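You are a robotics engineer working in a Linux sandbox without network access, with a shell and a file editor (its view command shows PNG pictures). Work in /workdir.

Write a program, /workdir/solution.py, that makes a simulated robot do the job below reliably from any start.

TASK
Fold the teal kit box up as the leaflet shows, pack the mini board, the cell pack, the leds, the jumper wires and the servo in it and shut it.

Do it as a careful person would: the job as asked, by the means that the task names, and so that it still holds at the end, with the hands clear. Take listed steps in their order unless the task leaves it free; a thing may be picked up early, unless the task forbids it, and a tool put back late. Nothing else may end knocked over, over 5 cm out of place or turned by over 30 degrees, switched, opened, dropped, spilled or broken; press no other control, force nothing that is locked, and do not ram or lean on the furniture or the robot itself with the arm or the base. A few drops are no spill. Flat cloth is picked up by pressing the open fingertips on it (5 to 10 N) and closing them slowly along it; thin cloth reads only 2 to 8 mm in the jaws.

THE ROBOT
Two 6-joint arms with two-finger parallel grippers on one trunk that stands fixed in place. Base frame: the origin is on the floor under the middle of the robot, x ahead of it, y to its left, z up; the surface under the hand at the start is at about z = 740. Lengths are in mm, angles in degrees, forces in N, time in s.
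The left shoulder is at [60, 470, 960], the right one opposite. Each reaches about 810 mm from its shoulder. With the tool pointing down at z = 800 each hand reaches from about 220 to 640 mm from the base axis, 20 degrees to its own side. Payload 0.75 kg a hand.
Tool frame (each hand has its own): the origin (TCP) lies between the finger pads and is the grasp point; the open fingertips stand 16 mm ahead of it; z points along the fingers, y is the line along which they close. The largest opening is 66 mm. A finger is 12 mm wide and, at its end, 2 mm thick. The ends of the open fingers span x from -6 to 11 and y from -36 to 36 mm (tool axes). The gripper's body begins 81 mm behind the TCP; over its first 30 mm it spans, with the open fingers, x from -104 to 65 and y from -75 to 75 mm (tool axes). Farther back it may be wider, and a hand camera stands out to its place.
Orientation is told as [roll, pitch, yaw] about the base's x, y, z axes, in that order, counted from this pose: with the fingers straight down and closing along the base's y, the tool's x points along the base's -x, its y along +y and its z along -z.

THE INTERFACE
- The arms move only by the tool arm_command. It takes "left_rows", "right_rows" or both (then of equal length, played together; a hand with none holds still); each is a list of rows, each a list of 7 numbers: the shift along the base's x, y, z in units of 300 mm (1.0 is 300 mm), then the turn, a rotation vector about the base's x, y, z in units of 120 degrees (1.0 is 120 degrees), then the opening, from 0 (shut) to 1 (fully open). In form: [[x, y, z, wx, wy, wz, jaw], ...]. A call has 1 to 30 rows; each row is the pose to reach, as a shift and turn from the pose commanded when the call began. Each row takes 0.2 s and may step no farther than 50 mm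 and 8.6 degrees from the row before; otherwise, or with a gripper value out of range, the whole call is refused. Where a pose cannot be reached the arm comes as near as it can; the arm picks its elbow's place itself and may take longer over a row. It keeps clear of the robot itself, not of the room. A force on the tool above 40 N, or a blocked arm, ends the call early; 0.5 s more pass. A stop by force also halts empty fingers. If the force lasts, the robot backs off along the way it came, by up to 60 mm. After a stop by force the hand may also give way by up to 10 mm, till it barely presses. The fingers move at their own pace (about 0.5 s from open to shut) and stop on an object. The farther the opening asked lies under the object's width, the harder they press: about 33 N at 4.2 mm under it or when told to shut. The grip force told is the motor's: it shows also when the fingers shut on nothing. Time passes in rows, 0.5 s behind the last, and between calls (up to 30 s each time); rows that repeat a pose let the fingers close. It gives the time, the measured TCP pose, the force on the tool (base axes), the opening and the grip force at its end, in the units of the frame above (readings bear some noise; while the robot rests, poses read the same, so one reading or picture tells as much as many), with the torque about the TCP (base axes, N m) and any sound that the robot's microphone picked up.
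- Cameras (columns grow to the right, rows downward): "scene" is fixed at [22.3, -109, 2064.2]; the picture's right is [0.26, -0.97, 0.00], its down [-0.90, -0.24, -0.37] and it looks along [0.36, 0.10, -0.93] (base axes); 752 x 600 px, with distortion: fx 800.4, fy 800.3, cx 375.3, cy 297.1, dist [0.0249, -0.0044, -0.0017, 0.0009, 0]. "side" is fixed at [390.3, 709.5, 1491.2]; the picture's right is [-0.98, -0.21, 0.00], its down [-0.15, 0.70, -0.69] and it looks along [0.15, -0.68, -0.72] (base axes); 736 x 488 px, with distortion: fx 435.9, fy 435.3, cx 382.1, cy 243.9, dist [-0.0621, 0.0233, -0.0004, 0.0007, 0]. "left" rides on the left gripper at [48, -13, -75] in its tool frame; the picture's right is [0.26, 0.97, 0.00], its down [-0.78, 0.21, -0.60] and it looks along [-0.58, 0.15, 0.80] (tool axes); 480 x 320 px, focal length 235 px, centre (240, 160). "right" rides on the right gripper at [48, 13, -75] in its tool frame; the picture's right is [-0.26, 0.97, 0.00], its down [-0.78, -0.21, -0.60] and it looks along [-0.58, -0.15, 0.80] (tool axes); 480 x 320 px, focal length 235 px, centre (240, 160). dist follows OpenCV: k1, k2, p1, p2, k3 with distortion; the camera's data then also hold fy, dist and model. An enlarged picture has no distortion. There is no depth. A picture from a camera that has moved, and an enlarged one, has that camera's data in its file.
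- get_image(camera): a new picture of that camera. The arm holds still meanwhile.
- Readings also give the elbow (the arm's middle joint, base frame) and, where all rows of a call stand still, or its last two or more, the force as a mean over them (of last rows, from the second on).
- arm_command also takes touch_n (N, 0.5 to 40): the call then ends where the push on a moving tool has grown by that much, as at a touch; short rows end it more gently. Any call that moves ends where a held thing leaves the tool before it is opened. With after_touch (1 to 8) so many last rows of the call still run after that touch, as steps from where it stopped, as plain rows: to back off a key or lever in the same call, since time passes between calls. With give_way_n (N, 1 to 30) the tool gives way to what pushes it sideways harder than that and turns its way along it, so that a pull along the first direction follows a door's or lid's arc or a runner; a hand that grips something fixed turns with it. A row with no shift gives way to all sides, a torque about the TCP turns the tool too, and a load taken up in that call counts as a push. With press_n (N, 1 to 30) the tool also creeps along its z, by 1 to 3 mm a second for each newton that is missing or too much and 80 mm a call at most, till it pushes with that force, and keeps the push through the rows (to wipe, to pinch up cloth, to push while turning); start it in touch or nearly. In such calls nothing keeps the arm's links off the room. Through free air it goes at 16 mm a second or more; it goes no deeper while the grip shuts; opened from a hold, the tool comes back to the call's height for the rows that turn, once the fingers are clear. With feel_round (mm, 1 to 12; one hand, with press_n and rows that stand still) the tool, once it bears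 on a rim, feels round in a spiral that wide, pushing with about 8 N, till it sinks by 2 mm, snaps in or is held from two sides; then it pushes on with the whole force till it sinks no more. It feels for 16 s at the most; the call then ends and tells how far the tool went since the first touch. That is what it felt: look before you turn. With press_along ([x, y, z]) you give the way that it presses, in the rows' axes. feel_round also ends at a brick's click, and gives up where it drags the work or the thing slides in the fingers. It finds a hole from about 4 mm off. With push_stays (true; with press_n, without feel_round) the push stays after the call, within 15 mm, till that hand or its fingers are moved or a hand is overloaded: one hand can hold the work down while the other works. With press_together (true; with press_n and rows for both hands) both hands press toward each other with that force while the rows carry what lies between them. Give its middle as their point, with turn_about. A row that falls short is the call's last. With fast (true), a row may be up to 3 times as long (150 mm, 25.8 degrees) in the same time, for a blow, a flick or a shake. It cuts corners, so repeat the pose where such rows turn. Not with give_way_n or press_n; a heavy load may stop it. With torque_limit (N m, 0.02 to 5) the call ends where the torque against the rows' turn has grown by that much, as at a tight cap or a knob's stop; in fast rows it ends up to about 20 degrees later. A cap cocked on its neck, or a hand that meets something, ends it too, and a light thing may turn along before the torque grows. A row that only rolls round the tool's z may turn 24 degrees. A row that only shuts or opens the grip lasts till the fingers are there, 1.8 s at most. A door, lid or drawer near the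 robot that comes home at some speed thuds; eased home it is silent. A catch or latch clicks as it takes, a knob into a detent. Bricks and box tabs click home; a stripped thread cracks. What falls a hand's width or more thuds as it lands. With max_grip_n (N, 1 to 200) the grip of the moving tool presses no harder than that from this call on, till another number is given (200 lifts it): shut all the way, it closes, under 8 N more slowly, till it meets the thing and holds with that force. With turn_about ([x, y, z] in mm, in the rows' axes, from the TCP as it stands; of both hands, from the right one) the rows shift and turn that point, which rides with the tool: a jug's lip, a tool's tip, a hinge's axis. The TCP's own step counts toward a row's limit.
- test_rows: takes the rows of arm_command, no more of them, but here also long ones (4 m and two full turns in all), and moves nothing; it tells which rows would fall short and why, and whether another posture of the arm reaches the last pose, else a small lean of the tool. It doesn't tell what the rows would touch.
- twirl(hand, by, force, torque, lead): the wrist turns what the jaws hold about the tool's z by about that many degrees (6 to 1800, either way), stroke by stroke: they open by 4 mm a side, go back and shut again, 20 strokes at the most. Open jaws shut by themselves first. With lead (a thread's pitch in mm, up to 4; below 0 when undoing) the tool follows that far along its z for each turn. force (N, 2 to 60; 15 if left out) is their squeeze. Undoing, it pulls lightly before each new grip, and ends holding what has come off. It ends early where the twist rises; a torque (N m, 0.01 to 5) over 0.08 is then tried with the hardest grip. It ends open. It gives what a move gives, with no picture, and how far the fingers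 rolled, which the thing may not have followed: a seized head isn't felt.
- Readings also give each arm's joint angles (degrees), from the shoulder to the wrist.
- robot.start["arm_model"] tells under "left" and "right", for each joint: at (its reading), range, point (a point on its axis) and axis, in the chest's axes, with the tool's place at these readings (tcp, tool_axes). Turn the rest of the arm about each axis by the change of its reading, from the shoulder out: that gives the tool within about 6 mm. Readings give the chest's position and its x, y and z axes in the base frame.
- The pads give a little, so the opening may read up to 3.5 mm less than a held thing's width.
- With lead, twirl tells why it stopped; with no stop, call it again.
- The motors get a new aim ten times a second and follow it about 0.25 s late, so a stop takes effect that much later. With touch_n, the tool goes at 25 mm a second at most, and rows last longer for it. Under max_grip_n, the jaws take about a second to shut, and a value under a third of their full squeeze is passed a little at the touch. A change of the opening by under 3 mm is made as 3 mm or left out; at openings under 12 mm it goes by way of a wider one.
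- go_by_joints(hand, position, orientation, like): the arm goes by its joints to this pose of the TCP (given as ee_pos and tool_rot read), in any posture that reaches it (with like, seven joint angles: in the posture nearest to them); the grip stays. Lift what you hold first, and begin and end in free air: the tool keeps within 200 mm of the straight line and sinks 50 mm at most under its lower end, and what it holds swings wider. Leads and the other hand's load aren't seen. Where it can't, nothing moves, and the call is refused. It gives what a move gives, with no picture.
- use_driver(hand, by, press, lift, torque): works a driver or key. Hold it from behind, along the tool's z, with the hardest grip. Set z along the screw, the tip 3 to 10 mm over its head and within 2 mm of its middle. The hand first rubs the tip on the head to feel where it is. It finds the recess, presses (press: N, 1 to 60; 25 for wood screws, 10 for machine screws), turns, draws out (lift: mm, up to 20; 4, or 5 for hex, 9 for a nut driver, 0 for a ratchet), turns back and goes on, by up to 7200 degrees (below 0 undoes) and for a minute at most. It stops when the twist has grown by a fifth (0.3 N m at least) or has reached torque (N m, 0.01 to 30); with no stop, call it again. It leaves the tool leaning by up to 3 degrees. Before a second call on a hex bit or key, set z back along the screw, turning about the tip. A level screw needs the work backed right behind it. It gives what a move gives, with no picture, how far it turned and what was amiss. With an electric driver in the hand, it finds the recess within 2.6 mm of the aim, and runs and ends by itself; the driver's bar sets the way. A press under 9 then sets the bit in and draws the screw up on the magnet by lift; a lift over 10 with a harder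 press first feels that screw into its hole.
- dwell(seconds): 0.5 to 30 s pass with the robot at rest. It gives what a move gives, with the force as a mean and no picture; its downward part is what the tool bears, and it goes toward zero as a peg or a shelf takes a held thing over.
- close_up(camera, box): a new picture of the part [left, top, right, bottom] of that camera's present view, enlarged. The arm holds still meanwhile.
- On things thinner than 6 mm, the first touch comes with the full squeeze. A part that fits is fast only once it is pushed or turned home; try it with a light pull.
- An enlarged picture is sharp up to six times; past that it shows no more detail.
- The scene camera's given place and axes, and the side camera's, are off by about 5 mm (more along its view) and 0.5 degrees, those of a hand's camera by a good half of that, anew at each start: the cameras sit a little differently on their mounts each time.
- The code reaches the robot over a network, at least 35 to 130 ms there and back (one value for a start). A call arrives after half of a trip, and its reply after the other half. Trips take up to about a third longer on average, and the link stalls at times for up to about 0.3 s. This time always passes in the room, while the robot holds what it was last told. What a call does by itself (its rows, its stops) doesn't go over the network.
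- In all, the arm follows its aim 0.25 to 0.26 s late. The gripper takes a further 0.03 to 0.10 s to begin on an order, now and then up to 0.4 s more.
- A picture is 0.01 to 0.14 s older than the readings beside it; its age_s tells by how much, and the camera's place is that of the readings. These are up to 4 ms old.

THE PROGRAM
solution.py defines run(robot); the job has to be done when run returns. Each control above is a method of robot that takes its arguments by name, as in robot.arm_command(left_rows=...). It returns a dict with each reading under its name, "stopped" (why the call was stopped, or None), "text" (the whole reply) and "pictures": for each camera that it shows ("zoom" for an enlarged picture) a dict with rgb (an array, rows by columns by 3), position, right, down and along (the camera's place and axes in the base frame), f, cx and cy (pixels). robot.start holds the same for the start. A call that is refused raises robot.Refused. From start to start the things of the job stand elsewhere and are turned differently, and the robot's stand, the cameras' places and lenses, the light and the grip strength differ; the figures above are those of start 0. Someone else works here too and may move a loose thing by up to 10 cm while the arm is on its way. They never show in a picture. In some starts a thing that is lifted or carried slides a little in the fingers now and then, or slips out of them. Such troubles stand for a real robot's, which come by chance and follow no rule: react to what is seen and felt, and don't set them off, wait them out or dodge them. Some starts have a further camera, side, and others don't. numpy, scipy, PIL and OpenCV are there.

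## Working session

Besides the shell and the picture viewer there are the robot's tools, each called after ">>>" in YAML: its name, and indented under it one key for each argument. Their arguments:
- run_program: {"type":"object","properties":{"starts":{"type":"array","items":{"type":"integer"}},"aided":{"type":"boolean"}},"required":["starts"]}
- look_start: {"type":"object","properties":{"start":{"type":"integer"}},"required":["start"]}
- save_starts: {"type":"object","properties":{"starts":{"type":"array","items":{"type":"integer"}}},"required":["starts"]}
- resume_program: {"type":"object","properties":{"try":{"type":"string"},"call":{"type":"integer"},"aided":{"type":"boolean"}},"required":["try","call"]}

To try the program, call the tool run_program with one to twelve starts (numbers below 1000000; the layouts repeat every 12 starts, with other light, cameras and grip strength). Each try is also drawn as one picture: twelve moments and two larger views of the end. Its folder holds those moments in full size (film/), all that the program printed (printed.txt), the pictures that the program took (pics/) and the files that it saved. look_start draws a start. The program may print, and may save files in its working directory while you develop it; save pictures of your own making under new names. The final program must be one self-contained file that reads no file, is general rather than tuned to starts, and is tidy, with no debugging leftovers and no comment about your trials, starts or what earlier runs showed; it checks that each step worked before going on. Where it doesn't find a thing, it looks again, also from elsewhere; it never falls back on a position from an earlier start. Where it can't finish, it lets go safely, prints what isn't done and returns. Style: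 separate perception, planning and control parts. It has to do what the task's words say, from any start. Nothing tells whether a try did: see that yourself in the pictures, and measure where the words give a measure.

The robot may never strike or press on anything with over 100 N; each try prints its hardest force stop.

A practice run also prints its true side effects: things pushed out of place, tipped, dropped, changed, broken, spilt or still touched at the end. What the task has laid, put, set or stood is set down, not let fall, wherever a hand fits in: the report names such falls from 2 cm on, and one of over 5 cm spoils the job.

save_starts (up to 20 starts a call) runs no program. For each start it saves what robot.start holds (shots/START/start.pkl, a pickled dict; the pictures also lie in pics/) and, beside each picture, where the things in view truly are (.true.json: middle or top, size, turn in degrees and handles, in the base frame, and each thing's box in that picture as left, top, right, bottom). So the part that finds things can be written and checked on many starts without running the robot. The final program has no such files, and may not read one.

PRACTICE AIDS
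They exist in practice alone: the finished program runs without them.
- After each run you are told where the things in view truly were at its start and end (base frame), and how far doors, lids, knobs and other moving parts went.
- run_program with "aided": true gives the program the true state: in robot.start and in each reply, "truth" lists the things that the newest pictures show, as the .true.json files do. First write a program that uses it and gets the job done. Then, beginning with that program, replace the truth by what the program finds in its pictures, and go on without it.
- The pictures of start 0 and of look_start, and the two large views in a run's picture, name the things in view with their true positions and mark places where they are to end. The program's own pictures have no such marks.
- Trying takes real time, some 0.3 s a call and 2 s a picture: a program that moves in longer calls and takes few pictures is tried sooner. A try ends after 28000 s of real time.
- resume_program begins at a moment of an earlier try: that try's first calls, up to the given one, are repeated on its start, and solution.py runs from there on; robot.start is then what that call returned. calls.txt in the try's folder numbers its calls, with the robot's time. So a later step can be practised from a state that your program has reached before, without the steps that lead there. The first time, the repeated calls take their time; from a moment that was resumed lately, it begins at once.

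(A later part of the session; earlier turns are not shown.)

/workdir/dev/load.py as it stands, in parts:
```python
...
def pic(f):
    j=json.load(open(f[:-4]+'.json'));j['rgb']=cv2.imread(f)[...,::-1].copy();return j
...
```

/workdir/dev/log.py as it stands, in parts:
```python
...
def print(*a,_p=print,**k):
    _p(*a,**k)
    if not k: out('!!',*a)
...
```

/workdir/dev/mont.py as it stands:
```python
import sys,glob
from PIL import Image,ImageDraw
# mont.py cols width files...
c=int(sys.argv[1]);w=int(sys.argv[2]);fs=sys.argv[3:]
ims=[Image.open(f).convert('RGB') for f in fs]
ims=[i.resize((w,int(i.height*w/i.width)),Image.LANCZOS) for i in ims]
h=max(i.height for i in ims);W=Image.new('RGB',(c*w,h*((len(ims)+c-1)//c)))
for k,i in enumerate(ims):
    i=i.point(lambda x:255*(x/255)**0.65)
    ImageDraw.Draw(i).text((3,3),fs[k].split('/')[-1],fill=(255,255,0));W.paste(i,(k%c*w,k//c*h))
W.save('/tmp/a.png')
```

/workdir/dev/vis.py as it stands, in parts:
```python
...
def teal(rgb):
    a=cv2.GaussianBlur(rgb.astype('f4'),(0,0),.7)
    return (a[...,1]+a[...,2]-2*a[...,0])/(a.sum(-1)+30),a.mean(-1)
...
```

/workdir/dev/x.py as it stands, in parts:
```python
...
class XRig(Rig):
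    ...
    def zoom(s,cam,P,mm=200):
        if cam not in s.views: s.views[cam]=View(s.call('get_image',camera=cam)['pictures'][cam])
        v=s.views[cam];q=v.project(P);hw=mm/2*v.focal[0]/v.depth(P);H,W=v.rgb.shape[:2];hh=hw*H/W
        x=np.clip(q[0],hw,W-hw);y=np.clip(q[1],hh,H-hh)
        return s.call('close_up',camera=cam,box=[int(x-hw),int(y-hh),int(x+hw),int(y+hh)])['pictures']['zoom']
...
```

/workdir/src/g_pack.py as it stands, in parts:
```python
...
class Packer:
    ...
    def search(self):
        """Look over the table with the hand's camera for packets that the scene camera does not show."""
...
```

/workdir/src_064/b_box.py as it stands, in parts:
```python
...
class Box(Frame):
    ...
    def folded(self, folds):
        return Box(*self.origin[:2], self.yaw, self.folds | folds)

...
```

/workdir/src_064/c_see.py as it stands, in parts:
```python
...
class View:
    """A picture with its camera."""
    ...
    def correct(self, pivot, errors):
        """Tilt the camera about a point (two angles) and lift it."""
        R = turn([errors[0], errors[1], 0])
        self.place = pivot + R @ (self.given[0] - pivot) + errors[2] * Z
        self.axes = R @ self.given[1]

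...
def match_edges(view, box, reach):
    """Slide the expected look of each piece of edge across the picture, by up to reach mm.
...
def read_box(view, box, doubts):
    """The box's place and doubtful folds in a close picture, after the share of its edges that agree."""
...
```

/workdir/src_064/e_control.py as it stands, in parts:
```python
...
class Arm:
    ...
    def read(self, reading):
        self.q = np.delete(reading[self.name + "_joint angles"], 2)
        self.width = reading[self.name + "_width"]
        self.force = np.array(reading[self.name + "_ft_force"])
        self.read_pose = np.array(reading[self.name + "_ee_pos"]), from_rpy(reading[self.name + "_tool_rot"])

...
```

```bash
cd /workdir && cat src/c_see.py
```

```text
# ======================================================================== perception

WOOD_COLOUR = np.float32([0.57, 0.45, 0.325])


def white_balanced(rgb):
    """The picture with its colours scaled so that the table's wood looks as it does in plain light."""
    red, green, blue = cv2.split(np.log(rgb + 1))
    wood = (np.abs(green - blue - 0.37) < 0.24) & (np.abs(red - green - 0.2) < 0.3) & (rgb[..., 1] > 25)
    return rgb * (255 * WOOD_COLOUR / np.median(rgb[wood], 0)) if wood.mean() > 0.05 else rgb


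class View:
    """A picture with its camera."""

    def __init__(self, picture):
        self.rgb = picture["rgb"]
        self.place = np.array(picture["position"], float)
        self.axes = Rotation.from_matrix(np.array([picture[k] for k in ("right", "down", "along")]).T).as_matrix()
        self.given = self.place, self.axes
        self.focal = np.array([picture["f"], picture.get("fy", picture["f"])], float)
        self.centre = np.array([picture["cx"], picture["cy"]], float)
        self.dist = np.array(picture.get("dist", [0] * 5), float)
        smooth = white_balanced(cv2.GaussianBlur(self.rgb.astype(np.float32), (0, 0), 0.7))
        self.hue, self.saturation, self.value = cv2.split(cv2.cvtColor(smooth / 255, cv2.COLOR_RGB2HSV))
        self.teal_level = 2 * (smooth[..., 1:].min(-1) - smooth[..., 0])
        self.teal = self.teal_level / (smooth.sum(-1) + 30)
        self.card = np.clip(self.teal / 0.2, 0, 1)

    def correct(self, pivot, errors):
        """Tilt the camera about a point (two angles) and lift it."""
        R = turn([errors[0], errors[1], 0])
        self.place = pivot + R @ (self.given[0] - pivot) + errors[2] * Z
        self.axes = R @ self.given[1]

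    def depth(self, points):
        return (np.asarray(points, float) - self.place) @ self.axes[:, 2]

    def scale(self, point):
        """Pixels per millimetre at a point."""
        return self.focal[0] / self.depth(point)

    def project(self, points):
        d = (np.asarray(points, float) - self.place) @ self.axes
        z = np.maximum(d[..., 2], 1e-3)
        x, y, k = d[..., 0] / z, d[..., 1] / z, self.dist
        r = np.minimum(x * x + y * y, 2.5)
        g = 1 + r * (k[0] + r * (k[1] + r * k[4]))
        return np.stack([x * g + 2 * k[2] * x * y + k[3] * (r + 2 * x * x),
                         y * g + k[2] * (r + 2 * y * y) + 2 * k[3] * x * y], -1) * self.focal + self.centre

    def rays(self, pixels):
        flat = (np.asarray(pixels, float).reshape(-1, 2) - self.centre) / self.focal
        if self.dist.any():
            flat = cv2.undistortPoints(flat[:, None], np.eye(3), self.dist)[:, 0]
        return np.c_[flat, np.ones(len(flat))] @ self.axes.T

    def on_level(self, pixels, z):
        """Where the pixels' rays meet a level plane."""
        rays = self.rays(pixels)
        return self.place + rays * ((z - self.place[2]) / rays[:, 2:])

    def across(self, points, along):
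        """The pixels of points on an edge, and the edge's unit normals in the picture."""
        at = self.project(points)
        tangent = self.project(points + along) - at
        return at, np.c_[tangent[:, 1], -tangent[:, 0]] / (np.linalg.norm(tangent, axis=1)[:, None] + 1e-9)

    def coloured(self, hue, saturation):
        middle, half = (hue[0] + hue[1]) / 2, (hue[1] - hue[0]) / 2
        return ((np.abs(wrap(self.hue - middle)) <= half) & (self.value > 0.08)
                & (self.saturation >= saturation[0]) & (self.saturation <= saturation[1]))

    def wood(self):
        return self.coloured((18, 43), (0.22, 0.64))

    def glare(self):
        """What is much brighter than the wood around it."""
        wood = self.wood().astype(np.float32)
        width = (int(150 * self.focal[0] * max(-self.axes[2, 2], 0.5) / max(self.place[2] - TABLE, 60)),) * 2
        around = (cv2.blur(self.value * wood, width) + 0.02 * WOOD_COLOUR[0]) / (cv2.blur(wood, width) + 0.02)
        return (self.value > 1.22 * around) & (self.teal < 0.08)

    def hide(self, balls):
        """Mark as unknown what is grey within these balls (middle, radius): the robot's arms."""
        near = np.zeros(self.card.shape, np.uint8)
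        for middle, radius in balls:
            if self.depth(middle) > radius:
                cv2.circle(near, np.clip(self.project(middle), -9999, 9999).astype(int).tolist(),
                           int(radius * self.scale(middle)), 1, -1)
        width = 3 + 2 * int(2 * self.scale(TABLE * Z + 400 * X))
        grey = cv2.morphologyEx(near & (np.abs(self.teal) < 0.14), cv2.MORPH_OPEN, np.ones((width, width)))
        self.card[cv2.dilate(grey, np.ones((width, width))) > 0] = np.nan


def sample(image, pixels):
    pixels = np.clip(pixels, -9999, 9999).astype(np.float32)
    return cv2.remap(image, pixels[..., 0], pixels[..., 1], cv2.INTER_LINEAR,
                     borderMode=cv2.BORDER_CONSTANT, borderValue=(np.nan,) * 4)


def robust_fit(residuals, x, spread, scale, rounds=2):
    """Gauss-Newton with outliers weighed down and a prior of the given spread about zero."""
    prior = 1 / np.asarray(spread, float) ** 2
    for _ in range(rounds):
        r = residuals(x)
        J = np.array([(residuals(x + 1e-3 * e) - r) / 1e-3 for e in np.eye(len(x))]).T
        w = 1 / (1 + (r / scale) ** 2) / max(1.0, scale) ** 2
        x = x - np.linalg.solve(J.T @ (J * w[:, None]) + np.diag(prior), J.T @ (w * r) + prior * x)
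    return x, residuals(x)


class Plan:
    """A top view of the table in square cells: rows along x, columns along y."""

    CELL = 4.0
    CORNER = np.array([60.0, -680.0])
    SHAPE = (220, 370)
    POINTS = np.concatenate([CORNER + CELL * np.stack(np.indices(SHAPE), -1), np.full(SHAPE + (1,), TABLE)], -1)

    @classmethod
    def cells(cls, points):
        return (np.asarray(points)[..., :2] - cls.CORNER) / cls.CELL

    @classmethod
    def read(cls, grid, points):
        i = np.clip(np.round(cls.cells(points)).astype(int), 0, np.array(cls.SHAPE) - 1)
        return grid[i[..., 0], i[..., 1]]

    @classmethod
    def covered(cls, hulls):
        """The cells under the convex hulls of these sets of points."""
        grid = np.zeros(cls.SHAPE, np.uint8)
        for points in hulls:
            corners = np.round(cls.cells(points)[:, ::-1] * 16).astype(np.int32)
            cv2.fillConvexPoly(grid, cv2.convexHull(corners), 1, shift=4)
        return grid > 0

    @classmethod
    def seen(cls, view, image):
        return np.nan_to_num(sample(image.astype(np.float32), view.project(cls.POINTS)))

    @classmethod
    def distance(cls, grid):
        """For each cell, how far it is to the nearest marked one."""
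        return cv2.distanceTransform((~grid).astype(np.uint8), cv2.DIST_L2, 5) * cls.CELL


def cast(origin, rays, placings, depth=None, printed=None):
    """For each ray: how far it gets, and whether it ends on printed card (not on a cut edge or the table)."""
    depth = np.full(len(rays), np.inf) if depth is None else depth.copy()
    printed = np.zeros(len(rays), bool) if printed is None else printed.copy()
    for name, (R, t) in placings.items():
        panel = PANELS[name]
        gaps = panel.offsets - panel.normals @ R.T @ (origin - t)
        slopes = panel.normals @ R.T @ rays.T + 1e-12
        reach = gaps[:, None] / slopes
        entries = np.where(slopes < 0, reach, -np.inf)
        entry = entries.max(0)
        hit = np.flatnonzero((entry < np.where(slopes > 0, reach, np.inf).min(0)) & (entry < depth))
        depth[hit], printed[hit] = entry[hit], panel.printed[entries[:, hit].argmax(0)]
    return depth, printed


RIMS = {name: panel.rim() for name, panel in PANELS.items()}


def rim_points(box):
    return np.vstack([RIMS[name][0] @ R.T + t for name, (R, t) in box.placings().items()])


def match_edges(view, box, reach):
    """Slide the expected look of each piece of edge across the picture, by up to reach mm.

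    Gives the indices of the rim points found, their pixels, the search directions and how many were expected.
    """
    placings, step, half = box.placings(), 0.5 * view.scale(box.origin), 8
    along = np.vstack([np.cross(Z, RIMS[name][1]) @ R.T for name, (R, _) in placings.items()])
    at, normal = view.across(rim_points(box), along)

    def lines(i, n):
        return at[i, None] + normal[i, None] * step * np.arange(-n, n + 1)[None, :, None]

    short = lines(slice(None), half)
    expected = cast(view.place, view.rays(short), placings)[1].reshape(len(at), -1).astype(np.float32)
    i = np.flatnonzero((expected.sum(1) >= 4) & (expected[:, 3:-3].sum(1) <= 2 * half - 8)
                       & np.isfinite(sample(view.card, short)).all(1))
    if not len(i):
        return i, at[i], normal[i], 0
    n = int(reach * 2)
    seen = np.lib.stride_tricks.sliding_window_view(sample(view.card, lines(i, half + n)), 2 * half + 1, 1)
    wanted = cv2.GaussianBlur(expected[i], (5, 1), 1.0, borderType=cv2.BORDER_REPLICATE)
    cost = np.nan_to_num(((seen - wanted[:, None]) ** 2).sum(2), nan=2 * half)
    best = cost.argmin(1)
    k = np.flatnonzero((cost.min(1) < 1.6) & (best > 0) & (best < 2 * n))
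    a, b, c = (cost[k, best[k] + j] for j in (-1, 0, 1))
    offset = step * (best[k] - n + 0.5 * (a - c) / (a - 2 * b + c + 1e-6))
    return i[k], at[i[k]] + normal[i[k]] * offset[:, None], normal[i[k]], len(i)


def fit_box(view, box, spreads, reaches, pivot=None):
    """Fit the box's place, the folds named in spreads and, given a pivot, the camera's errors to its edges.

    Gives the box, the share of its edges that agree, and the camera's errors.
    """
    def guess(x):
        if pivot is not None:
            view.correct(pivot, x[-3:])
        return box.put(box.moved(*x[:3])).folded({name: box[name] + d for name, d in zip(spreads, x[3:])})

    def residuals(x):
        return ((view.project(rim_points(guess(x))[i]) - pixels) * normals).sum(1) / view.scale(box.origin)

    spread = [20, 20, 10, *spreads.values()] + [0.2, 0.2, 5] * (pivot is not None)
    x = np.zeros(len(spread))
    for reach in reaches:
        i, pixels, normals, expected = match_edges(view, guess(x), reach)
        if len(i) < 25:
            return box, 0.0, np.zeros(3)
        x, misses = robust_fit(residuals, x, spread, max(0.4, reach / 5))
    return guess(x), (np.abs(misses) < 1.2).sum() / expected, x[-3:]


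def search_box(view, boxes, turns):
    """Which of these boxes, turned by which of these angles and put where, best covers what is teal."""
    seen = Plan.seen(view, np.nan_to_num(view.card, nan=0.5) - 0.5)
    rims = cv2.findContours((seen > 0).astype(np.uint8), cv2.RETR_EXTERNAL, cv2.CHAIN_APPROX_SIMPLE)[0]
    spectrum = np.fft.rfft2(cv2.drawContours(seen, rims, -1, 0.5, -1), (512, 512))
    found = []
    for box, angle in itertools.product(boxes, turns):
        trial = box.put(box.moved(0, 0, angle))
        shadow = Plan.covered(view.on_level(view.project(h), TABLE) for h in trial.hulls().values())
        score = np.fft.irfft2(spectrum * np.fft.rfft2(shadow, (512, 512)).conj())
        shift = wrap(np.array(np.unravel_index(score.argmax(), score.shape)), 512) * Plan.CELL
        found.append((score.max() - 0.2 * shadow.sum(), box.put(Frame(*(box.origin[:2] + shift), wrap(trial.yaw)))))
    return max(found, key=lambda f: f[0])[1]


def variants(box, doubt):
    """The box with each combination of some doubtful folds (panel: angles)."""
    return [box.folded(dict(zip(doubt, angles))) for angles in itertools.product(*doubt.values())]


def choose_folds(view, box, doubt):
    """The variant of the box that looks most like the picture."""
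    options = variants(box, doubt)
    moving = {n for name in doubt for n in carried_by(name)}
    corners = view.project(np.vstack([h for option in options for n, h in option.hulls().items() if n in moving]))
    low, high = corners.min(0) - 5, corners.max(0) + 5
    pixels = low + (high - low) * np.random.default_rng(0).random((120, 120, 2))
    seen = sample(view.card, pixels).ravel()
    rays, seen = view.rays(pixels)[np.isfinite(seen)], seen[np.isfinite(seen)]
    rest = cast(view.place, rays, {n: p for n, p in box.placings().items() if n not in moving})

    def mismatch(option):
        placings = {n: p for n, p in option.placings().items() if n in moving}
        return np.abs(cast(view.place, rays, placings, *rest)[1] - seen).sum()

    return min(options, key=mismatch)


def read_box(view, box, doubts):
    """The box's place and doubtful folds in a close picture, after the share of its edges that agree."""
    fits = [fit_box(view, b, {}, (10, 5, 2.5)) for b in (box, search_box(view, [box], range(-6, 7, 3)))]
    seen, readings = max(fits, key=lambda fit: fit[1])[0], []
    for _ in range(2):
        for doubt in doubts:
            seen = choose_folds(view, seen, doubt)
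        spreads = {name: 0.4 for name, fold in seen.folds.items() if fold}
        spreads |= {name: 1.5 for doubt in doubts for name in doubt}
        seen, agreement, _ = fit_box(view, seen, spreads, (5, 2.5, 2))
        readings.append((agreement, seen))
        if agreement > 0.7 or not doubts:
            break
    return max(readings, key=lambda r: r[0])


def fit_packet(view, rough, outline):
    """Fit a packet's silhouette to an outline in the picture; gives the mean miss in mm and the packet."""
    ways = np.array([[cos(a), sin(a)] for a in range(0, 360, 10)]).T
    extent, scale = (outline @ ways).max(0), view.scale(rough.origin)

    def residuals(d):
        return ((view.project(rough.put(rough.moved(*d[:3])).points()) @ ways).max(0) + d[3] - extent) / scale

    d, misses = robust_fit(residuals, np.zeros(4), [15, 15, 20, 0.4], 2.0, rounds=4)
    return np.sqrt(np.mean(misses ** 2)), rough.put(rough.moved(*d[:3]))


def outlines(mask):
    """The outlines of the mask's solid, roughly convex patches."""
    mask = cv2.morphologyEx(mask.astype(np.uint8), cv2.MORPH_CLOSE, np.ones((3, 3)))
    contours = cv2.findContours(mask, cv2.RETR_EXTERNAL, cv2.CHAIN_APPROX_SIMPLE)[0]
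    mask = cv2.morphologyEx(cv2.drawContours(mask, contours, -1, 1, -1), cv2.MORPH_OPEN, np.ones((3, 3)))
    for contour in cv2.findContours(mask, cv2.RETR_EXTERNAL, cv2.CHAIN_APPROX_SIMPLE)[0]:
        outline = cv2.convexHull(contour)[:, 0].astype(np.float32)
        if len(outline) >= 4 and cv2.contourArea(contour) > 0.6 * cv2.contourArea(outline):
            yield outline


def as_packet(view, name, outline):
    """The ways in which an outline could be this packet, lying flat or else on a side, each with its miss."""
    size = PACKETS[name].size
    (x, y), sides, angle = cv2.minAreaRect(view.on_level(outline, TABLE + 12)[:, :2].astype(np.float32))
    if max(sides) > 30 and 0.4 < np.prod(sides) / size[:2].prod() < 2.5:
        for order, doubt in (([0, 1, 2], 0), ([0, 2, 1], 1.2), ([1, 2, 0], 1.4)):
            for yaw in (angle, angle + 90):
                miss, packet = fit_packet(view, Packet(name, x, y, yaw, size[order]), outline)
                yield miss + doubt, packet


def find_packets(view):
    """The packets in a picture, by name. Glare may bleach a packet's top, so that only its size tells it."""
    glare, found = view.glare(), []
    for name, kind in PACKETS.items():
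        plain = view.coloured(kind.hue, kind.saturation) & (view.value > kind.value)
        paled = glare & view.coloured(np.add(kind.hue, (-6, 6)), (0, kind.saturation[1]))
        for mask, doubt in ((plain, 0), (plain | paled, 0.2), (plain | glare, 0.9)):
            found += [(miss + doubt, p) for outline in outlines(mask) for miss, p in as_packet(view, name, outline)]
    packets = {}
    for miss, packet in sorted(found, key=lambda f: f[0]):
        if miss < 2.6 and all(np.linalg.norm(packet.origin - p.origin) > 20 for p in packets.values()):
            packets.setdefault(packet.name, packet)
    return packets


class Table:
    """The table top and the other things on it, as one picture shows them."""

    def __init__(self, view, own):
        """own: the hulls of the job's things, which are not counted as other things."""
        wood = Plan.seen(view, view.wood()) > 0.5
        _, labels, stats, _ = cv2.connectedComponentsWithStats(
            cv2.morphologyEx(wood.astype(np.uint8), cv2.MORPH_OPEN, np.ones((3, 3))))
        large = 1 + np.flatnonzero(stats[1:, cv2.CC_STAT_AREA] > 300)
        self.top = Plan.covered([Plan.POINTS[np.isin(labels, large)]])
        self.inside, self.outside = Plan.distance(~self.top), Plan.distance(self.top)
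        shadows = Plan.covered(view.on_level(view.project(h), TABLE) for h in own)
        other = (self.inside > 10) & ~wood & (Plan.distance(shadows) > 7)
        other = cv2.morphologyEx(other.astype(np.uint8), cv2.MORPH_OPEN, np.ones((2, 2)))
        _, labels, stats, _ = cv2.connectedComponentsWithStats(other)
        self.other = other > 0
        self.tall = self.other & (stats[:, cv2.CC_STAT_AREA] > 600)[labels]


def find_rim(view, points, outward, reach):
    """Search up to reach pixels to either side of each point for a step from teal to bare table.

    Gives the indices of the points found, their pixels and the search directions.
    """
    at, normal = view.across(points, np.cross(Z, outward))
    normal *= np.sign(((view.project(points + outward) - at) * normal).sum(1))[:, None]
    steps = np.arange(-reach - 4, reach + 4.1, 0.5)
    line = at[:, None] + normal[:, None] * steps[None, :, None]
    teal, level = sample(view.teal, line), sample(view.teal_level, line)
    on_rim = (teal[:, :-16] > 0.2) & (teal[:, 16:] < -0.12)
    score = np.nan_to_num(np.where(on_rim, level[:, 6:-10] - level[:, 10:-6], 0))
    best = score.argmax(1)
    i = np.flatnonzero((score.max(1) > 15) & (best > 0) & (best < score.shape[1] - 1) & (view.depth(points) > 20))
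    a, b, c = (score[i, best[i] + k] for k in (-1, 0, 1))
    offset = steps[8:-8][best[i]] + 0.25 * (a - c) / (a - 2 * b + c - 1e-6)
    return i, at[i] + normal[i] * offset[:, None], normal[i]


def blank_rim(box):
    """Points on the upper rim of the flat blank, with their outward normals."""
    points, normals = (np.vstack([rim[k] for rim in RIMS.values()]) for k in (0, 1))
    free = [not any(panel.covers(p[:2]) for panel in PANELS.values()) for p in points + 4 * normals]
    return box.at(points[free] + CARD / 2 * Z), box.dir(normals[free])


def calibrate_arm(model, shots, touches=()):
    """Fit an arm's errors to hand pictures (view, joints, mount, box) of the flat blank, and touches (joints, z).

    Gives the number of rim points that agree, and the median miss in pixels.
    """
    rims = [blank_rim(box) for *_, box in shots]

    def place(errors):
        for view, q, mount, _ in shots:
            view.place, view.axes = model.camera(q, mount, errors)

    def residuals(errors):
        place(errors)
        seen = [((shot[0].project(points[i]) - pixel) * normal).sum(1)
                for shot, (points, _), (i, pixel, normal) in zip(shots, rims, found)]
        return np.concatenate(seen + [np.full(20, model.tip(q, errors)[0][2] - z) for q, z in touches])

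    for reach in (45, 35, 24, 14, 8, 5, 4):
        place(model.errors)
        found = [find_rim(shot[0], *rim, reach) for shot, rim in zip(shots, rims)]
        model.errors, misses = robust_fit(residuals, model.errors, model.SPREAD / 2, max(0.7, reach / 6))
    return int((np.abs(misses) < 1.5).sum()), np.median(np.r_[np.abs(misses), 9])


def angles(low, high, step=1.5):
    return np.arange(low, high + 0.01, step)


class Eyes:
    """Keeps track of the box, the packets and the table by the scene camera."""

    def __init__(self, rig):
        self.rig = rig
        self.overview = View(rig.robot.start["pictures"]["scene"])
        self.pivot, self.errors = np.array([400, 0, TABLE]), np.zeros(3)
        self.box = None
        self.packets = {}
        self.packed = {}
        self.table = None

    def view(self, points=None, margin=40):
        """A new picture: the whole scene, or these points enlarged."""
        if points is None:
            picture = self.rig.call("get_image", camera="scene")["pictures"]["scene"]
        else:
            pixels, pad = self.overview.project(points), margin * self.overview.scale(points[0])
            size = np.array(self.overview.card.shape[::-1])
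            part = np.r_[np.clip(pixels.min(0) - pad, 0, size - 60), np.clip(pixels.max(0) + pad, 60, size)]
            picture = self.rig.call("close_up", camera="scene", box=part.astype(int).tolist())["pictures"]["zoom"]
        view = View(picture)
        view.correct(self.pivot, self.errors)
        view.hide(self.rig.bulk())
        return view

    def find_blank(self):
        """Find the flat blank anywhere on the table, and true the camera on its known outline."""
        for _ in range(3):
            view = self.view()
            box = search_box(view, [Box(*self.pivot[:2], 0)], range(-180, 180, 6))
            box = search_box(view, [box], range(-4, 5))
            box, agreement, errors = fit_box(self.view(box.points()), box, {}, (12, 6, 3, 2), self.pivot)
            if agreement > 0.5:
                self.box, self.errors = box, errors
                return
        raise Trouble("the teal blank is not to be seen")

    def look(self, *doubts):
        """Find the box anew. Each doubt (panel: angles) names folds that may have changed."""
        box, readings = self.box, []
        for enough in (0.5, 0.5, 0.45, 0.35):
            flattest = box.folded({name: min(a, key=abs) for doubt in doubts for name, a in doubt.items()})
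            agreement, seen = read_box(self.view(np.vstack([box.points(), flattest.points()])), box, doubts)
            readings.append((agreement * (np.linalg.norm(seen.origin - box.origin) < 35), seen))
            agreement, seen = max(readings, key=lambda r: r[0])
            if agreement > enough:
                self.box = seen
                return seen
            whole = self.view()
            box = search_box(whole, variants(box, doubts[0] if doubts else {}), [0])
            box = search_box(whole, [box], range(-45, 46, 3))
        raise Trouble("the box does not look as it should")

    def see_unmoved(self, mm=9, degrees=4):
        before = self.box
        if not self.look().is_near(before, mm, degrees):
            raise Trouble("the box has moved")

    def survey(self):
        """Find the packets and map the table. Packets that were put into the box go along with it."""
        whole = self.view()
        seen = find_packets(whole)
        places = [p.origin for p in seen.values()]
        if len(seen | self.packed) < len(PACKETS) or not places:
            places += [[x, y, TABLE] for x in (260, 700) for y in (-450, 0)]
        seen |= find_packets(self.view(np.array(places), 70))
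        carried = {name: packet.put(packet.carried(box, self.box)) for name, (packet, box) in self.packed.items()}
        self.packets = seen | {name: p for name, p in carried.items() if seen.get(name, p).is_near(p, 30, 181)}
        self.table = Table(whole, [*self.box.hulls().values(), *(p.points() for p in self.packets.values())])

    def packet_near(self, packet):
        """Look for a packet with the right hand's camera, and else with the scene camera around its last place."""
        return (find_packets(self.rig.hand_view("right")[0]).get(packet.name)
                or find_packets(self.view([packet.origin], 150)).get(packet.name))
```

```bash
cd /workdir && for r in 064_start300 070_start315 070_start319; do echo "--- $r"; awk '/== .* fold the near wall/{p=1} p{print} /== .*(far wall)/{exit}' runs/$r/log.txt | grep -E "^==|fold_over|^[0-9]|STOP|!!" | cut -c1-200; done; diff src_064/f_fold.py src/f_fold.py | head -80
```

```text
--- 064_start300
== 125 fold the near wall (sim 156 real 113)
  144 fold_over:152 R -114,-51,10 e 3,-4,0 F -5,-6,2 | 
  145 fold_over:153 R -45,-47,37 e -3,-1,-3 F -11,-7,9 | NW=138 nbe=-6 nfe=-6 
  146 fold_over:160 R -41,-47,32 e -4,-1,-1 F -15,-11,19 w31.7 | NW=146 nbe=-24 nfe=-24 
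  147 fold_over:160 R -37,-47,26 e -4,-1,-1 F -10,-6,20 w31.1 | NW=156 nbe=-59 nfe=-59 
  148 fold_over:160 R -36,-46,22 e -5,-1,2 F -12,-11,32 w31.3 | NW=162 nbe=-79 nfe=-78 
  149 fold_over:161 R -80,-48,47 e -1,-1,-4 F 6,5,-3 | NW=87 nbe=-39 nfe=-39 
  150 fold_over:162 R -79,-47,81 e -1,-0,-4 F 1,-0,-4 | 
156 look [438.3   9.5] 0.7 q0.92 err [-1.1 -0.4  0.3] NW=87 nfe=-39 nbe=-39
== 158 move the box for the far wall (sim 208 real 139)
--- 070_start315
== 109 fold the near wall (sim 134 real 104)
  127 fold_over:152 R -112,-49,10 e 5,-2,0 F -4,-3,2 | 
  128 fold_over:153 R -43,-48,36 e -1,-2,-4 F -9,-6,9 | NW=138 nbe=-6 nfe=-6 
  129 fold_over:160 R -39,-48,30 e -3,-2,-1 F -13,-9,22 w31.4 | NW=147 nbe=-25 nfe=-25 
  130 fold_over:160 R -34,-47,22 e -2,-1,-3 F -10,-5,21 | NW=160 nbe=-71 nfe=-71 
  131 fold_over:161 R -79,-47,49 e -0,-0,-2 F 4,4,-4 | NW=83 nbe=-36 nfe=-36 
  132 fold_over:162 R -79,-47,82 e -0,-1,-3 F -0,-0,-3 | 
138 look [433.9 -25.3] 0.6 q0.94 err [-0.  -0.   0.2] NW=83 nfe=-36 nbe=-35
== 140 fold the near wall (sim 186 real 132)
  147 fold_over:152 R -110,-49,11 e 7,-2,1 F -3,-5,2 | 
  148 fold_over:153 R -37,-51,36 e 5,-5,-4 F -4,-3,4 | NW=145 
  149 fold_over:160 R -30,-50,24 e 4,-4,-4 F -6,-3,13 | NW=160 nbe=-72 nfe=-72 
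  150 fold_over:160 R -30,-49,22 e 1,-4,3 F -12,-11,29 | NW=162 nbe=-79 nfe=-76 
  151 fold_over:161 R -78,-46,50 e 0,0,-1 F 3,4,-3 | NW=89 nbe=-39 nfe=-39 
  152 fold_over:162 R -79,-46,83 e -1,0,-2 F 0,-1,-3 | 
158 look [435.5 -27.8] 0.6 q0.89 err [-0.5  0.5  0.2] NW=89 nfe=-30(-39) nbe=-38
== 160 move the box for the far wall (sim 219 real 153)
--- 070_start319
== 121 fold the near wall (sim 152 real 111)
  139 fold_over:152 R -116,-48,10 e 2,-1,0 F -4,-5,2 | 
  140 fold_over:153 R -44,-49,35 e -2,-3,-4 F -11,-8,10 | nfe=-6 NW=139 nbe=-6 
  141 fold_over:160 R -39,-49,30 e -3,-3,-1 F -15,-12,21 w31.2 | nfe=-26 NW=147 nbe=-26 
  142 fold_over:160 R -35,-49,22 e -3,-3,-3 F -11,-9,23 | nfe=-71 NW=160 nbe=-71 
  143 fold_over:161 R -78,-47,47 e 0,-1,-4 F 5,5,-3 | nfe=-36 NW=83 nbe=-36 
  144 fold_over:162 R -79,-48,81 e -1,-2,-4 F 1,-0,-3 | 
150 look [412.   -1.1] 0.7 q0.86 err [ 0.5 -0.2  0.2] NW=83 nfe=-36 nbe=-35
== 152 fold the near wall (sim 201 real 138)
  159 fold_over:152 R -117,-48,11 e -0,-1,0 F -5,-5,2 | 
  160 fold_over:153 R -38,-51,34 e 4,-5,-6 F -6,-4,4 | box(426,9,0 y1 t0) NW=147 
  161 fold_over:160 R -32,-51,24 e 1,-5,-3 F -9,-8,16 | nfe=-75 NW=161 nbe=-75 
  162 fold_over:160 R -32,-51,24 e 0,0,0 F -2,-1,7 |  STOP:stopped in row 1 (right hand): the force on the tool passed 
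  163 fold_over:161 R -79,-49,47 e -0,-2,-4 F 4,6,-3 | nfe=-39 NW=90 
  164 fold_over:162 R -79,-48,81 e -0,-1,-4 F 1,0,-3 | nbe=-40 
170 look [415.2  -1.8] 0.7 q0.95 err [0.7 0.1 0.1] NW=91 nfe=-39 nbe=-39
== 172 move the box for the far wall (sim 235 real 158)
126c126
<         held = (arm.tip - arm.aim.tip) @ inward < 12
---
>         held = (arm.tip - arm.aim.tip) @ inward < 12 and (arm.tip - arm.aim.tip) @ along < 4.5
261c261
<                               push - 0.5, 58, 0.2):
---
>                               push + 1, 58, 0.2):
323c323
<             if self.rig.clicks < 2:
---
>             if self.rig.clicks < 2 or u == 0:
398a399,413
>         def tuck_in(push):
>             """Bend the tuck under and lower the lid. Gives whether it sank, and did not land on the front wall."""
>             rig.move(speed=60, left=straddle(62, 3), right=self.profile(-135, 110, -20, 0))
>             overbend = ((-130, 88, -18, 0), (-100, 82, -18, 0, 1), (-80, 74, -20, 0, 3), (-60, 72, -28, 0, 5),
>                         (-42, 73, -40, 0, 6), (-42, 73, -40, 0, 6), (-70, 74, -40, 0), (-125, 82, -40, 0),
>                         (-125, 120, -40, 0))
>             rig.move(speed=70, right=[self.profile(*p) for p in overbend])      # so that it springs back less
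>             rig.move(speed=60, hold=1, right=[at_tuck(63, slope, 39, share * push)
>                                               for slope, share in ((110, 0), (135, 0.15), (155, 0.6), (172, 1))])
>             for lid, slope, radius in ((66, 176, 39), (70, 179, 37), (75, 179, 33)):
>                 rig.move(speed=40, left=straddle(lid, 3), right=at_tuck(lid, slope, radius, push))
>             rig.move(right=[Aim(box.at(0, -100, 85), force=0), Aim(box.at(0, -110, 130))])
>             rig.move(speed=40, left=straddle(82, 4))
>             return rig.left.tip[2] < rig.left.aim.tip[2] + 4
> 
418,428c433,441
<         rig.move(speed=60, left=straddle(62, 3))
<         rig.move(speed=60, hold=1, right=[at_tuck(62, slope, 38, force)
<                                           for slope, force in ((105, 0), (130, 2), (150, 4), (168, 5))])
<         for lid, slope, radius in ((66, 174, 37), (70, 178, 36), (75, 179, 33)):
<             rig.move(speed=40, left=straddle(lid, 3), right=at_tuck(lid, slope, radius, 5))
<         rig.move(right=[Aim(box.at(0, -100, 85), force=0), Aim(box.at(0, -110, 130))])
<         rig.move(speed=40, left=straddle(82, 4))
<         rig.move(right=[Aim(box.at(0, -55, 120)), Aim(box.at(0, -55, 85))])
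<         rig.move(speed=30, hold=1, left=straddle(90, 2), right=[Aim(box.at(0, -60, 63)), Aim(force=-8 * Z)])
<         rig.back_off("right", 60)
<         rig.back_off("left", 70)
---
>         try:
>             if not any(tuck_in(push) for push in (5, 6.5, 8)):
>                 raise Trouble("the tuck does not go into the box")
>             rig.move(right=[Aim(box.at(0, -55, 120)), Aim(box.at(0, -55, 85))])
>             rig.move(speed=30, hold=1, left=straddle(90, 2), right=[Aim(box.at(0, -60, 63)), Aim(force=-8 * Z)])
>         finally:        # a lid that springs open must not catch on the right hand
>             rig.back_off("right", 40)
>             rig.move(right=Aim(box.at(0, -165, 125)))
>             rig.back_off("left", 70)
```

```bash
cd /workdir && cat > dev/walls.py <<'E'
import glob,re,sys
import numpy as np
for f in sorted(glob.glob('/workdir/runs/*/log.txt')):
    r=f.split('/')[3]
    if r<sys.argv[1]: continue
    t=re.sub(r' +',' ',open(f).read())
    for b in t.split('\n== '):
        h=b.split('\n')[0]
        if 'fold the '+sys.argv[2] not in h: continue
        L=[l for l in b.split('\n') if 'fold_over' in l]
        o=[]
        for l in L[1:-2]:
            m=re.search(r'[LR] ([-\d,]+) e ([-\d,]+) F ([-\d,]+)',l) if 'L ' not in l or ' R ' not in l else None
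            if not m: continue
            F=np.linalg.norm(eval(m[3]));a=re.search(r'(NW|FAR|wg)=(\d+)',l)
            o.append(f"{a[2] if a else '-'}/{'STOP' if 'STOP' in l else round(F)}")
        a=re.search(r'(NW|FAR|wg)=(\d+)',L[-2]) if len(L)>1 else None
        print(r[:3],r[9:],' '.join(o),'->',a and a[2])
E
python3 dev/walls.py 056 "near wall"; echo; python3 dev/walls.py 064 "far wall"
```

```text
056 156 138/14 146/25 154/28 162/33 -> 86
056 157 138/16 146/27 154/30 162/32 -> 86
056 159 138/14 147/27 158/21 162/34 -> 86
056 160 138/13 146/25 153/33 162/34 -> 85
056 161 138/15 146/27 153/29 162/33 -> 86
056 162 139/18 147/26 156/26 162/38 -> 86
056 163 138/15 146/27 154/29 162/33 -> 85
056 164 139/16 147/26 156/23 162/35 -> 86
056 167 139/17 147/27 155/27 162/36 -> 86
056 201 138/13 146/25 153/30 162/35 -> 85
063 159  -> None
064 158 138/16 146/24 154/30 162/38 -> 85
064 159 138/13 146/23 153/30 162/31 -> 85
064 161 138/15 148/21 159/19 162/36 -> 87
064 166 138/16 147/29 154/28 162/35 -> 85
064 300 138/16 146/27 156/23 162/36 -> 87
064 301 137/12 147/23 155/25 -> 82
064 301 145/6 160/18 -> 86
064 304 138/15 148/25 160/26 -> 83
064 304 146/9 161/25 -> 87
064 305 138/14 146/24 153/30 162/32 -> 86
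064 307 139/16 147/29 156/27 162/37 -> 86
064 308 139/16 147/30 155/27 162/36 -> 86
064 309 137/13 146/24 153/31 162/33 -> 85
064 311 139/17 150/21 161/29 -> 84
070 300 138/16 147/27 156/24 162/36 -> 86
070 301 138/14 145/21 152/30 162/32 -> 86
070 308 138/17 147/27 154/30 162/38 -> 86
070 309 137/13 146/25 152/31 162/31 -> 85
070 309 146/6 161/19 -> 88
070 314 139/16 148/28 160/25 -> 83
070 314 148/9 161/25 160/STOP -> 91
070 315 138/14 147/27 160/24 -> 83
070 315 145/6 160/15 162/33 -> 89
070 316 138/14 147/27 160/26 -> 83
070 316 146/9 161/22 -> 87
070 317 138/14 147/27 156/24 162/36 -> 86
070 318 139/17 150/24 161/30 -> 84
070 318 147/9 161/25 -/STOP -> 91
070 319 139/17 147/28 160/27 -> 83
070 319 147/8 161/20 -/STOP -> 90
070 322 140/20 148/27 161/27 -/STOP -> 88
070 323 137/14 146/28 155/28 162/34 -> 86

064 158 137/14 142/16 146/19 151/27 161/28 -> 87
064 159 136/15 142/17 148/25 154/25 161/31 -> 87
064 161 137/12 142/13 146/20 151/25 161/27 -> 87
064 166 137/14 142/13 146/20 150/27 162/32 -> 86
064 300 137/11 142/14 146/22 152/26 162/34 -> 87
064 301 136/13 141/17 145/21 150/26 161/29 -> 87
064 304 137/15 142/17 146/22 150/26 161/26 -> 87
064 305 136/11 142/12 146/20 152/27 161/27 -> 87
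064 307 137/14 142/13 146/21 152/25 161/29 -> 87
064 308 137/12 143/13 148/23 160/25 -> 85
064 309 137/13 142/15 146/22 151/26 161/28 -> 86
064 311 137/14 142/17 147/27 155/26 162/35 -> 88
070 300 136/11 142/16 147/22 153/26 162/33 -> 88
070 301 137/14 142/18 145/18 150/27 161/28 -> 87
070 308 137/13 142/16 146/21 151/26 162/31 -> 87
070 309 137/13 142/15 146/22 152/27 162/30 -> 87
070 314 137/13 142/13 145/20 151/26 162/31 -> 87
070 315 137/12 143/16 147/21 152/25 161/29 -> 88
070 316 136/12 142/14 147/26 152/25 162/32 -> 88
070 317 136/11 142/15 146/22 154/24 162/33 -> 88
070 318 136/13 141/16 146/20 150/26 161/27 -> 87
070 319 137/14 143/12 147/22 154/24 162/34 -> 88
070 322 137/12 142/15 147/24 154/27 162/34 -> 87
070 323 137/14 142/16 147/22 153/25 162/33 -> 88
```

```bash
cd /workdir && grep -n -A14 "== .* fold the back wall" runs/070_start308/log.txt | cut -c1-200; ls runs/070_start308/pics | tail -9; grep -h -A12 "== .* fold the back wall" runs/070_*/log.txt runs/064_*/log.txt | grep -E "^[0-9]+-?[0-9]* look|^[0-9]+ look" | cut -c1-150
```

```text
373:== 463 fold the back wall (sim 689 real 415)
374-  464 press:24 R 0,-0,106 e 0,-0,-4 F -4,-5,0 | 
375-  469 look [ 399.5 -124.6] 0.2 q0.50 err [-2.1 -0.  -0.5] 
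376-  470 press:28 R -1,-0,15 e -1,-0,-1 F 1,0,1 | 
377-  471 press:29 R 1,-0,5 e 1,-0,2 F -2,-5,26 | 
378-  476 look [ 399.5 -124.4] 0.2 q0.50 err [-2.1  0.1 -0.6] 
379-  477 fold_back_wall:365 L -3,335,75 e -3,-1,-2 F -2,1,3 | 
380-  480 fold_back_wall:371 L -0,316,169 e -0,1,-2 F 5,-2,-2 | LID=12 
381-  482 take:100 R 1,0,6 e 0,-0,0 F -3,-5,9 | 
382-  483 take:100 R 0,0,167 e -0,-0,-3 F -1,-1,-4 | 
383-485 look [ 399.9 -124.3] 0.1 q0.51 err [-1.7  0.2 -0.7] BW=28(0) LID=0(12)
384-== 487 pack the jumper wires (sim 726 real 442)
385-  488 hover:32 R -113,-174,99 e -3,-2,-4 F 0,-1,2 | 
386-  hand sees jumper wires [3.3 1.2] 0 [70. 30. 16.]
387-  490 carry:71 R -108,-158,3 e -0,-1,-2 F 1,0,2 | 
686_scene.png
687_zoom.json
687_zoom.png
688_scene.json
688_scene.png
689_zoom.json
689_zoom.png
690_scene.json
690_scene.png
463 look [ 405.  -131.3] 0.3 q0.90 err [-1.4 -0.2 -0.1] BW=27(-0) LID=1(12)
485 look [ 399.9 -124.3] 0.1 q0.51 err [-1.7  0.2 -0.7] BW=28(0) LID=0(12)
524 look [ 393.3 -117.9] 0.8 q0.94 err [-1.  -0.3  0. ] BW=29(-0) LID=-0(12)
484 look [ 406.2 -129. ] 0.4 q0.80 err [-0.8  0.3  0.9] BW=28(-0) LID=1(11)
539 look [ 418.6 -130.6] 0.3 q0.88 err [-1.1 -0.2  0.2] BW=28(-0) LID=1(12)
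483 look [ 411.5 -134.9] 0.1 q0.72 err [-0.9  0.1 -0.2] BW=28(0) LID=0(12)
480 look [ 385.6 -143.1] 0.1 q0.97 err [ 1.1 -0.2 -0.5] BW=28(-0) LID=-0(12)
469 look [ 403.4 -125.4] -0.3 q0.89 err [-1.1 -0.   0. ] BW=28(-0) LID=0(11)
480 look [ 390.8 -128.3] 0.1 q0.60 err [ 1.1 -0.   0.2] BW=28(-0) LID=0(12)
465 look [ 393.7 -126.9] 0.3 q0.91 err [ 1.7 -0.1 -0.1] BW=29(0) LID=-1(12)
482 look [ 392.5 -130.4] 0.1 q0.91 err [ 0.7 -0.3  0.3] WT=90(81) IW=90(98) BW=28(-0) LID=0(12)
467 look [ 397.1 -112.3] 0.0 q0.92 err [-0.6  0.4 -0. ] BW=28(-0) LID=-0(12)
475 look [ 411.9 -117. ] 0.5 q0.94 err [-0.4  0.4 -0.3] BW=28(-0) LID=-0(12)
503 look [ 407.2 -127.4] 0.8 q0.93 err [-1.2 -0.3  0.4] BW=29(-0) LID=0(12)
472 look [ 403.7 -128.4] 0.2 q0.94 err [0.1 0.1 0.8] ffe=84(90) BW=28(0) LID=0(12)
508 look [ 400.1 -127.3] 0.4 q0.91 err [ 2.2 -1.  -0.4] BW=28(-0) LID=1(11)
492 look [ 409.9 -135.4] 0.4 q0.69 err [-0.4 -1.  -0.3] BW=27(-0) LID=1(12)
468 look [ 409.4 -121.9] -0.1 q0.92 err [ 0.9  0.  -0.7] nfe=85(90) ffe=85(90) BW=27(0) LID=1(11)
523 look [ 400.  -123.1] -0.2 q0.70 err [-3.6 -0.5 -1. ] BW=27(-0) LID=1(12)
526 look [ 408.4 -122.3] 0.7 q0.82 err [1.4 1.6 0.7] WT=90(81) IW=90(98) BW=28(-0) LID=-0(12)
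473 look [ 391.9 -118.7] -0.6 q0.73 err [ 0.6 -0.5  0.8] BW=16(-0) LID=15(11)
```

```bash
cd /workdir && grep -E "^==|^[0-9]+ look" runs/070_start308/log.txt | cut -c1-150 | sed -n 8,60p; ls runs/070_start308/pics | grep zoom.png | tail -3; python3 dev/mont.py 2 700 runs/070_start308/pics/689_zoom.png runs/070_start308/pics/690_scene.png
```

```text
222 look [384.1  17.6] 4.1 q0.85 err [-0.5  0.1 -0.7] FAR=87 ffe=-10(-38) fbe=-2(-38)
== 224 fold the near back ear (sim 297 real 197)
240 look [385.9  19.9] 4.2 q0.88 err [-0.7 -0.6 -0.5] NW=83 FAR=86 ffe=-10(-38) nbe=90 fbe=-2(-38)
== 242 fold the far back ear (sim 332 real 215)
258 look [387.4  21.8] 4.4 q0.81 err [-0.2  0.3 -0.4] NW=83 FAR=83 ffe=-10(-38) fbe=86
== 260 fold the near front ear (sim 365 real 234)
276 look [388.6  19.4] 4.4 q0.79 err [-0.  -0.1 -0.4] NW=79 FAR=83 nfe=87 ffe=-10(-38)
== 278 fold the far front ear (sim 399 real 253)
294 look [389.9  17.3] 4.2 q0.87 err [ 0.3 -0.2 -0.6] NW=79 FAR=79 ffe=87
== 296 square the walls (sim 433 real 270)
315 look [391.3  12.9] 3.6 q0.63 err [-0.4  0.5 -0.2] NW=87 FAR=88
== 317 crease the wall's top (sim 464 real 286)
335 look [391.8  11.3] 3.5 q0.71 err [ 0.2 -0.1 -0.2] WT=50(45) IW=0(6)
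== 337 fold the front wall (sim 498 real 305)
372 look [392.6  10.6] 3.6 q0.54 err [-0.   0.2 -0.2] NW=90 FAR=89 FW=90 WT=90 IW=90
== 374 move the box for the near wing (sim 557 real 335)
== 385 fold the near wing (sim 574 real 344)
408 look [ 397.8 -127.2] 0.1 q0.63 err [-1.9  0.3 -0.7] nwg=89
== 410 fold the far wing (sim 614 real 369)
433 look [ 399.2 -125.7] 0.2 q0.49 err [-1.5 -0.1 -0.5] fwg=90
== 435 crease the tuck (sim 652 real 389)
461 look [ 399.7 -124.5] 0.3 q0.51 err [-1.9  0.  -0.5] TK=46
== 463 fold the back wall (sim 689 real 415)
485 look [ 399.9 -124.3] 0.1 q0.51 err [-1.7  0.2 -0.7] BW=28(0) LID=0(12)
== 487 pack the jumper wires (sim 726 real 442)
== 510 pack the mini board (sim 755 real 462)
== 533 pack the cell pack (sim 784 real 481)
== 552 pack the leds (sim 810 real 495)
== 575 pack the servo (sim 839 real 514)
== 590 pack the servo (sim 862 real 525)
== 613 shut the lid (sim 889 real 542)
685_zoom.png
687_zoom.png
689_zoom.png
```

View /tmp/a.png

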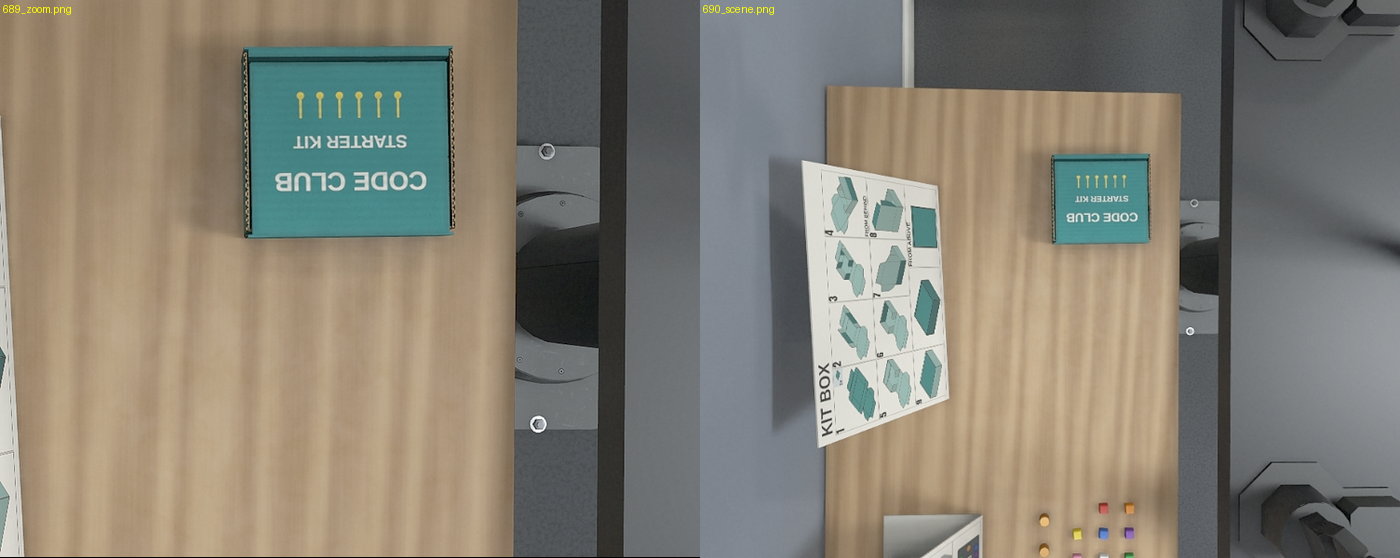

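```bash
cd /workdir && cat dev/load.py; head -5 runs/070_start308/log.txt | cut -c1-200; grep stations runs/070_start308/log.txt | cut -c1-250; cat > /tmp/t.py <<'E'
import sys;sys.path.insert(0,'/workdir/dev')
from load import *
import pickle
K=pickle.load(open('/workdir/runs/070_start308/kept.pkl','rb'));k=K[max(K)]
v=pic('/workdir/runs/070_start308/pics/683_zoom.png') if 0 else None
import glob
for f in sorted(glob.glob('/workdir/runs/070_start308/pics/*zoom.png'))[-6:]:
    v=pic(f);v=v if isinstance(v,View) else View(v)
    v.correct(np.array([400,0,TABLE]),k['errors'])
    b=Box(*k['box']).folded({"back wall": 89, "lid": 92, "tuck": 87})
    a,s=read_box(v,b,LID_DOUBTS+[TUCK_DOUBT])
    print(f[-12:],round(a,2),s.origin,s.yaw,{n:round(x) for n,x in s.folds.items()})
    i,px,nm,ex=match_edges(v,s,2);print(len(i),ex, np.median(v.teal[v.teal>0.1]))
cv2.imwrite('/tmp/b.png',np.nan_to_num(v.card)*255)
E
python3 /tmp/t.py
```

```text
import glob,pickle,json,time,os,sys
for _f in sorted(glob.glob('/workdir/src/[a-y]*.py')): exec(compile(open(_f).read(),_f,'exec'))
np.set_printoptions(precision=1,suppress=True,linewidth=200)
def pic(f):
    j=json.load(open(f[:-4]+'.json'));j['rgb']=cv2.imread(f)[...,::-1].copy();return j
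def overlay(view,box,k=1):
    im=view.rgb.copy();im[np.isnan(view.card)]//=3
    px=np.stack(np.meshgrid(np.arange(im.shape[1]),np.arange(im.shape[0])),-1)
    m=cast(view.place,view.rays(px),box.placings())[1].reshape(im.shape[:2]).astype(np.uint8)
    im[cv2.morphologyEx(m,cv2.MORPH_GRADIENT,np.ones((2,2)))>0]=(255,0,255);return im
  5 calibrate:62 L -43,91,127 e -3,1,-3 F -5,3,0 | box(399,109,0 y-5 t0) 
  7 calibrate:62 L -59,60,110 e 1,-0,0 F 5,-3,-2 | 
  9 calibrate:62 L 39,61,118 e -1,1,-2 F -4,4,0 | 
  11 calibrate:62 L 60,22,108 e 0,2,-2 F -6,2,2 | 
  13 calibrate:62 L -20,41,137 e -0,1,-3 F 6,-3,-3 | 
stations [(425, 15), (385, 12), (385, 10), (397, -135), (395, -135)] cam [ 0.3 -0.   5.1] off [-3.4 -3.5 -0.2] found 5 edge [np.float64(240.0), np.float64(240.0)]
658_zoom.png 0.51 [ 404.1 -120.   740. ] 0.8147067840851833 {'floor': 0, 'front wall': 90, 'wall top': 90, 'inner wall': 90, 'back wall': 25, 'lid': 0, 'tuck': 51, 'near tab': 0, 'near wall': 91, 'near wing': 89, 'near front ear': 87, 'near back ear': 90, 'far tab': 0, 'far wall': 90, 'far wing': 90, 'far front ear': 86, 'far back ear': 85}
243 454 0.363572
661_zoom.png 0.52 [ 404.1 -120.   740. ] 0.8121556840790929 {'floor': 0, 'front wall': 90, 'wall top': 90, 'inner wall': 90, 'back wall': 25, 'lid': 0, 'tuck': 51, 'near tab': 0, 'near wall': 91, 'near wing': 89, 'near front ear': 87, 'near back ear': 90, 'far tab': 0, 'far wall': 90, 'far wing': 90, 'far front ear': 86, 'far back ear': 85}
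244 453 0.36279452
683_zoom.png 0.3 [ 407.5 -124.   740. ] 0.5588588917967525 {'floor': 0, 'front wall': 90, 'wall top': 90, 'inner wall': 90, 'back wall': 88, 'lid': 91, 'tuck': 64, 'near tab': 0, 'near wall': 91, 'near wing': 89, 'near front ear': 87, 'near back ear': 90, 'far tab': 0, 'far wall': 90, 'far wing': 91, 'far front ear': 86, 'far back ear': 85}
88 210 0.45138097
685_zoom.png 0.31 [ 407.4 -123.9  740. ] 0.4794182682579226 {'floor': 0, 'front wall': 90, 'wall top': 90, 'inner wall': 90, 'back wall': 88, 'lid': 91, 'tuck': 64, 'near tab': 0, 'near wall': 92, 'near wing': 89, 'near front ear': 87, 'near back ear': 90, 'far tab': 0, 'far wall': 90, 'far wing': 91, 'far front ear': 86, 'far back ear': 85}
90 212 0.4513545
687_zoom.png 0.32 [ 407.5 -124.   740. ] 0.4085129873141111 {'floor': 0, 'front wall': 90, 'wall top': 90, 'inner wall': 90, 'back wall': 88, 'lid': 91, 'tuck': 64, 'near tab': 0, 'near wall': 91, 'near wing': 89, 'near front ear': 87, 'near back ear': 90, 'far tab': 0, 'far wall': 90, 'far wing': 90, 'far front ear': 86, 'far back ear': 85}
93 215 0.45111874
689_zoom.png 0.38 [ 407.4 -123.7  740. ] 0.5898287509532575 {'floor': 0, 'front wall': 90, 'wall top': 90, 'inner wall': 90, 'back wall': 88, 'lid': 91, 'tuck': 64, 'near tab': 0, 'near wall': 91, 'near wing': 89, 'near front ear': 87, 'near back ear': 90, 'far tab': 0, 'far wall': 90, 'far wing': 91, 'far front ear': 86, 'far back ear': 85}
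89 212 0.45126963[ WARN:0@8.289] global loadsave.cpp:1063 imwrite_ Unsupported depth image for selected encoder is fallbacked to CV_8U.
```

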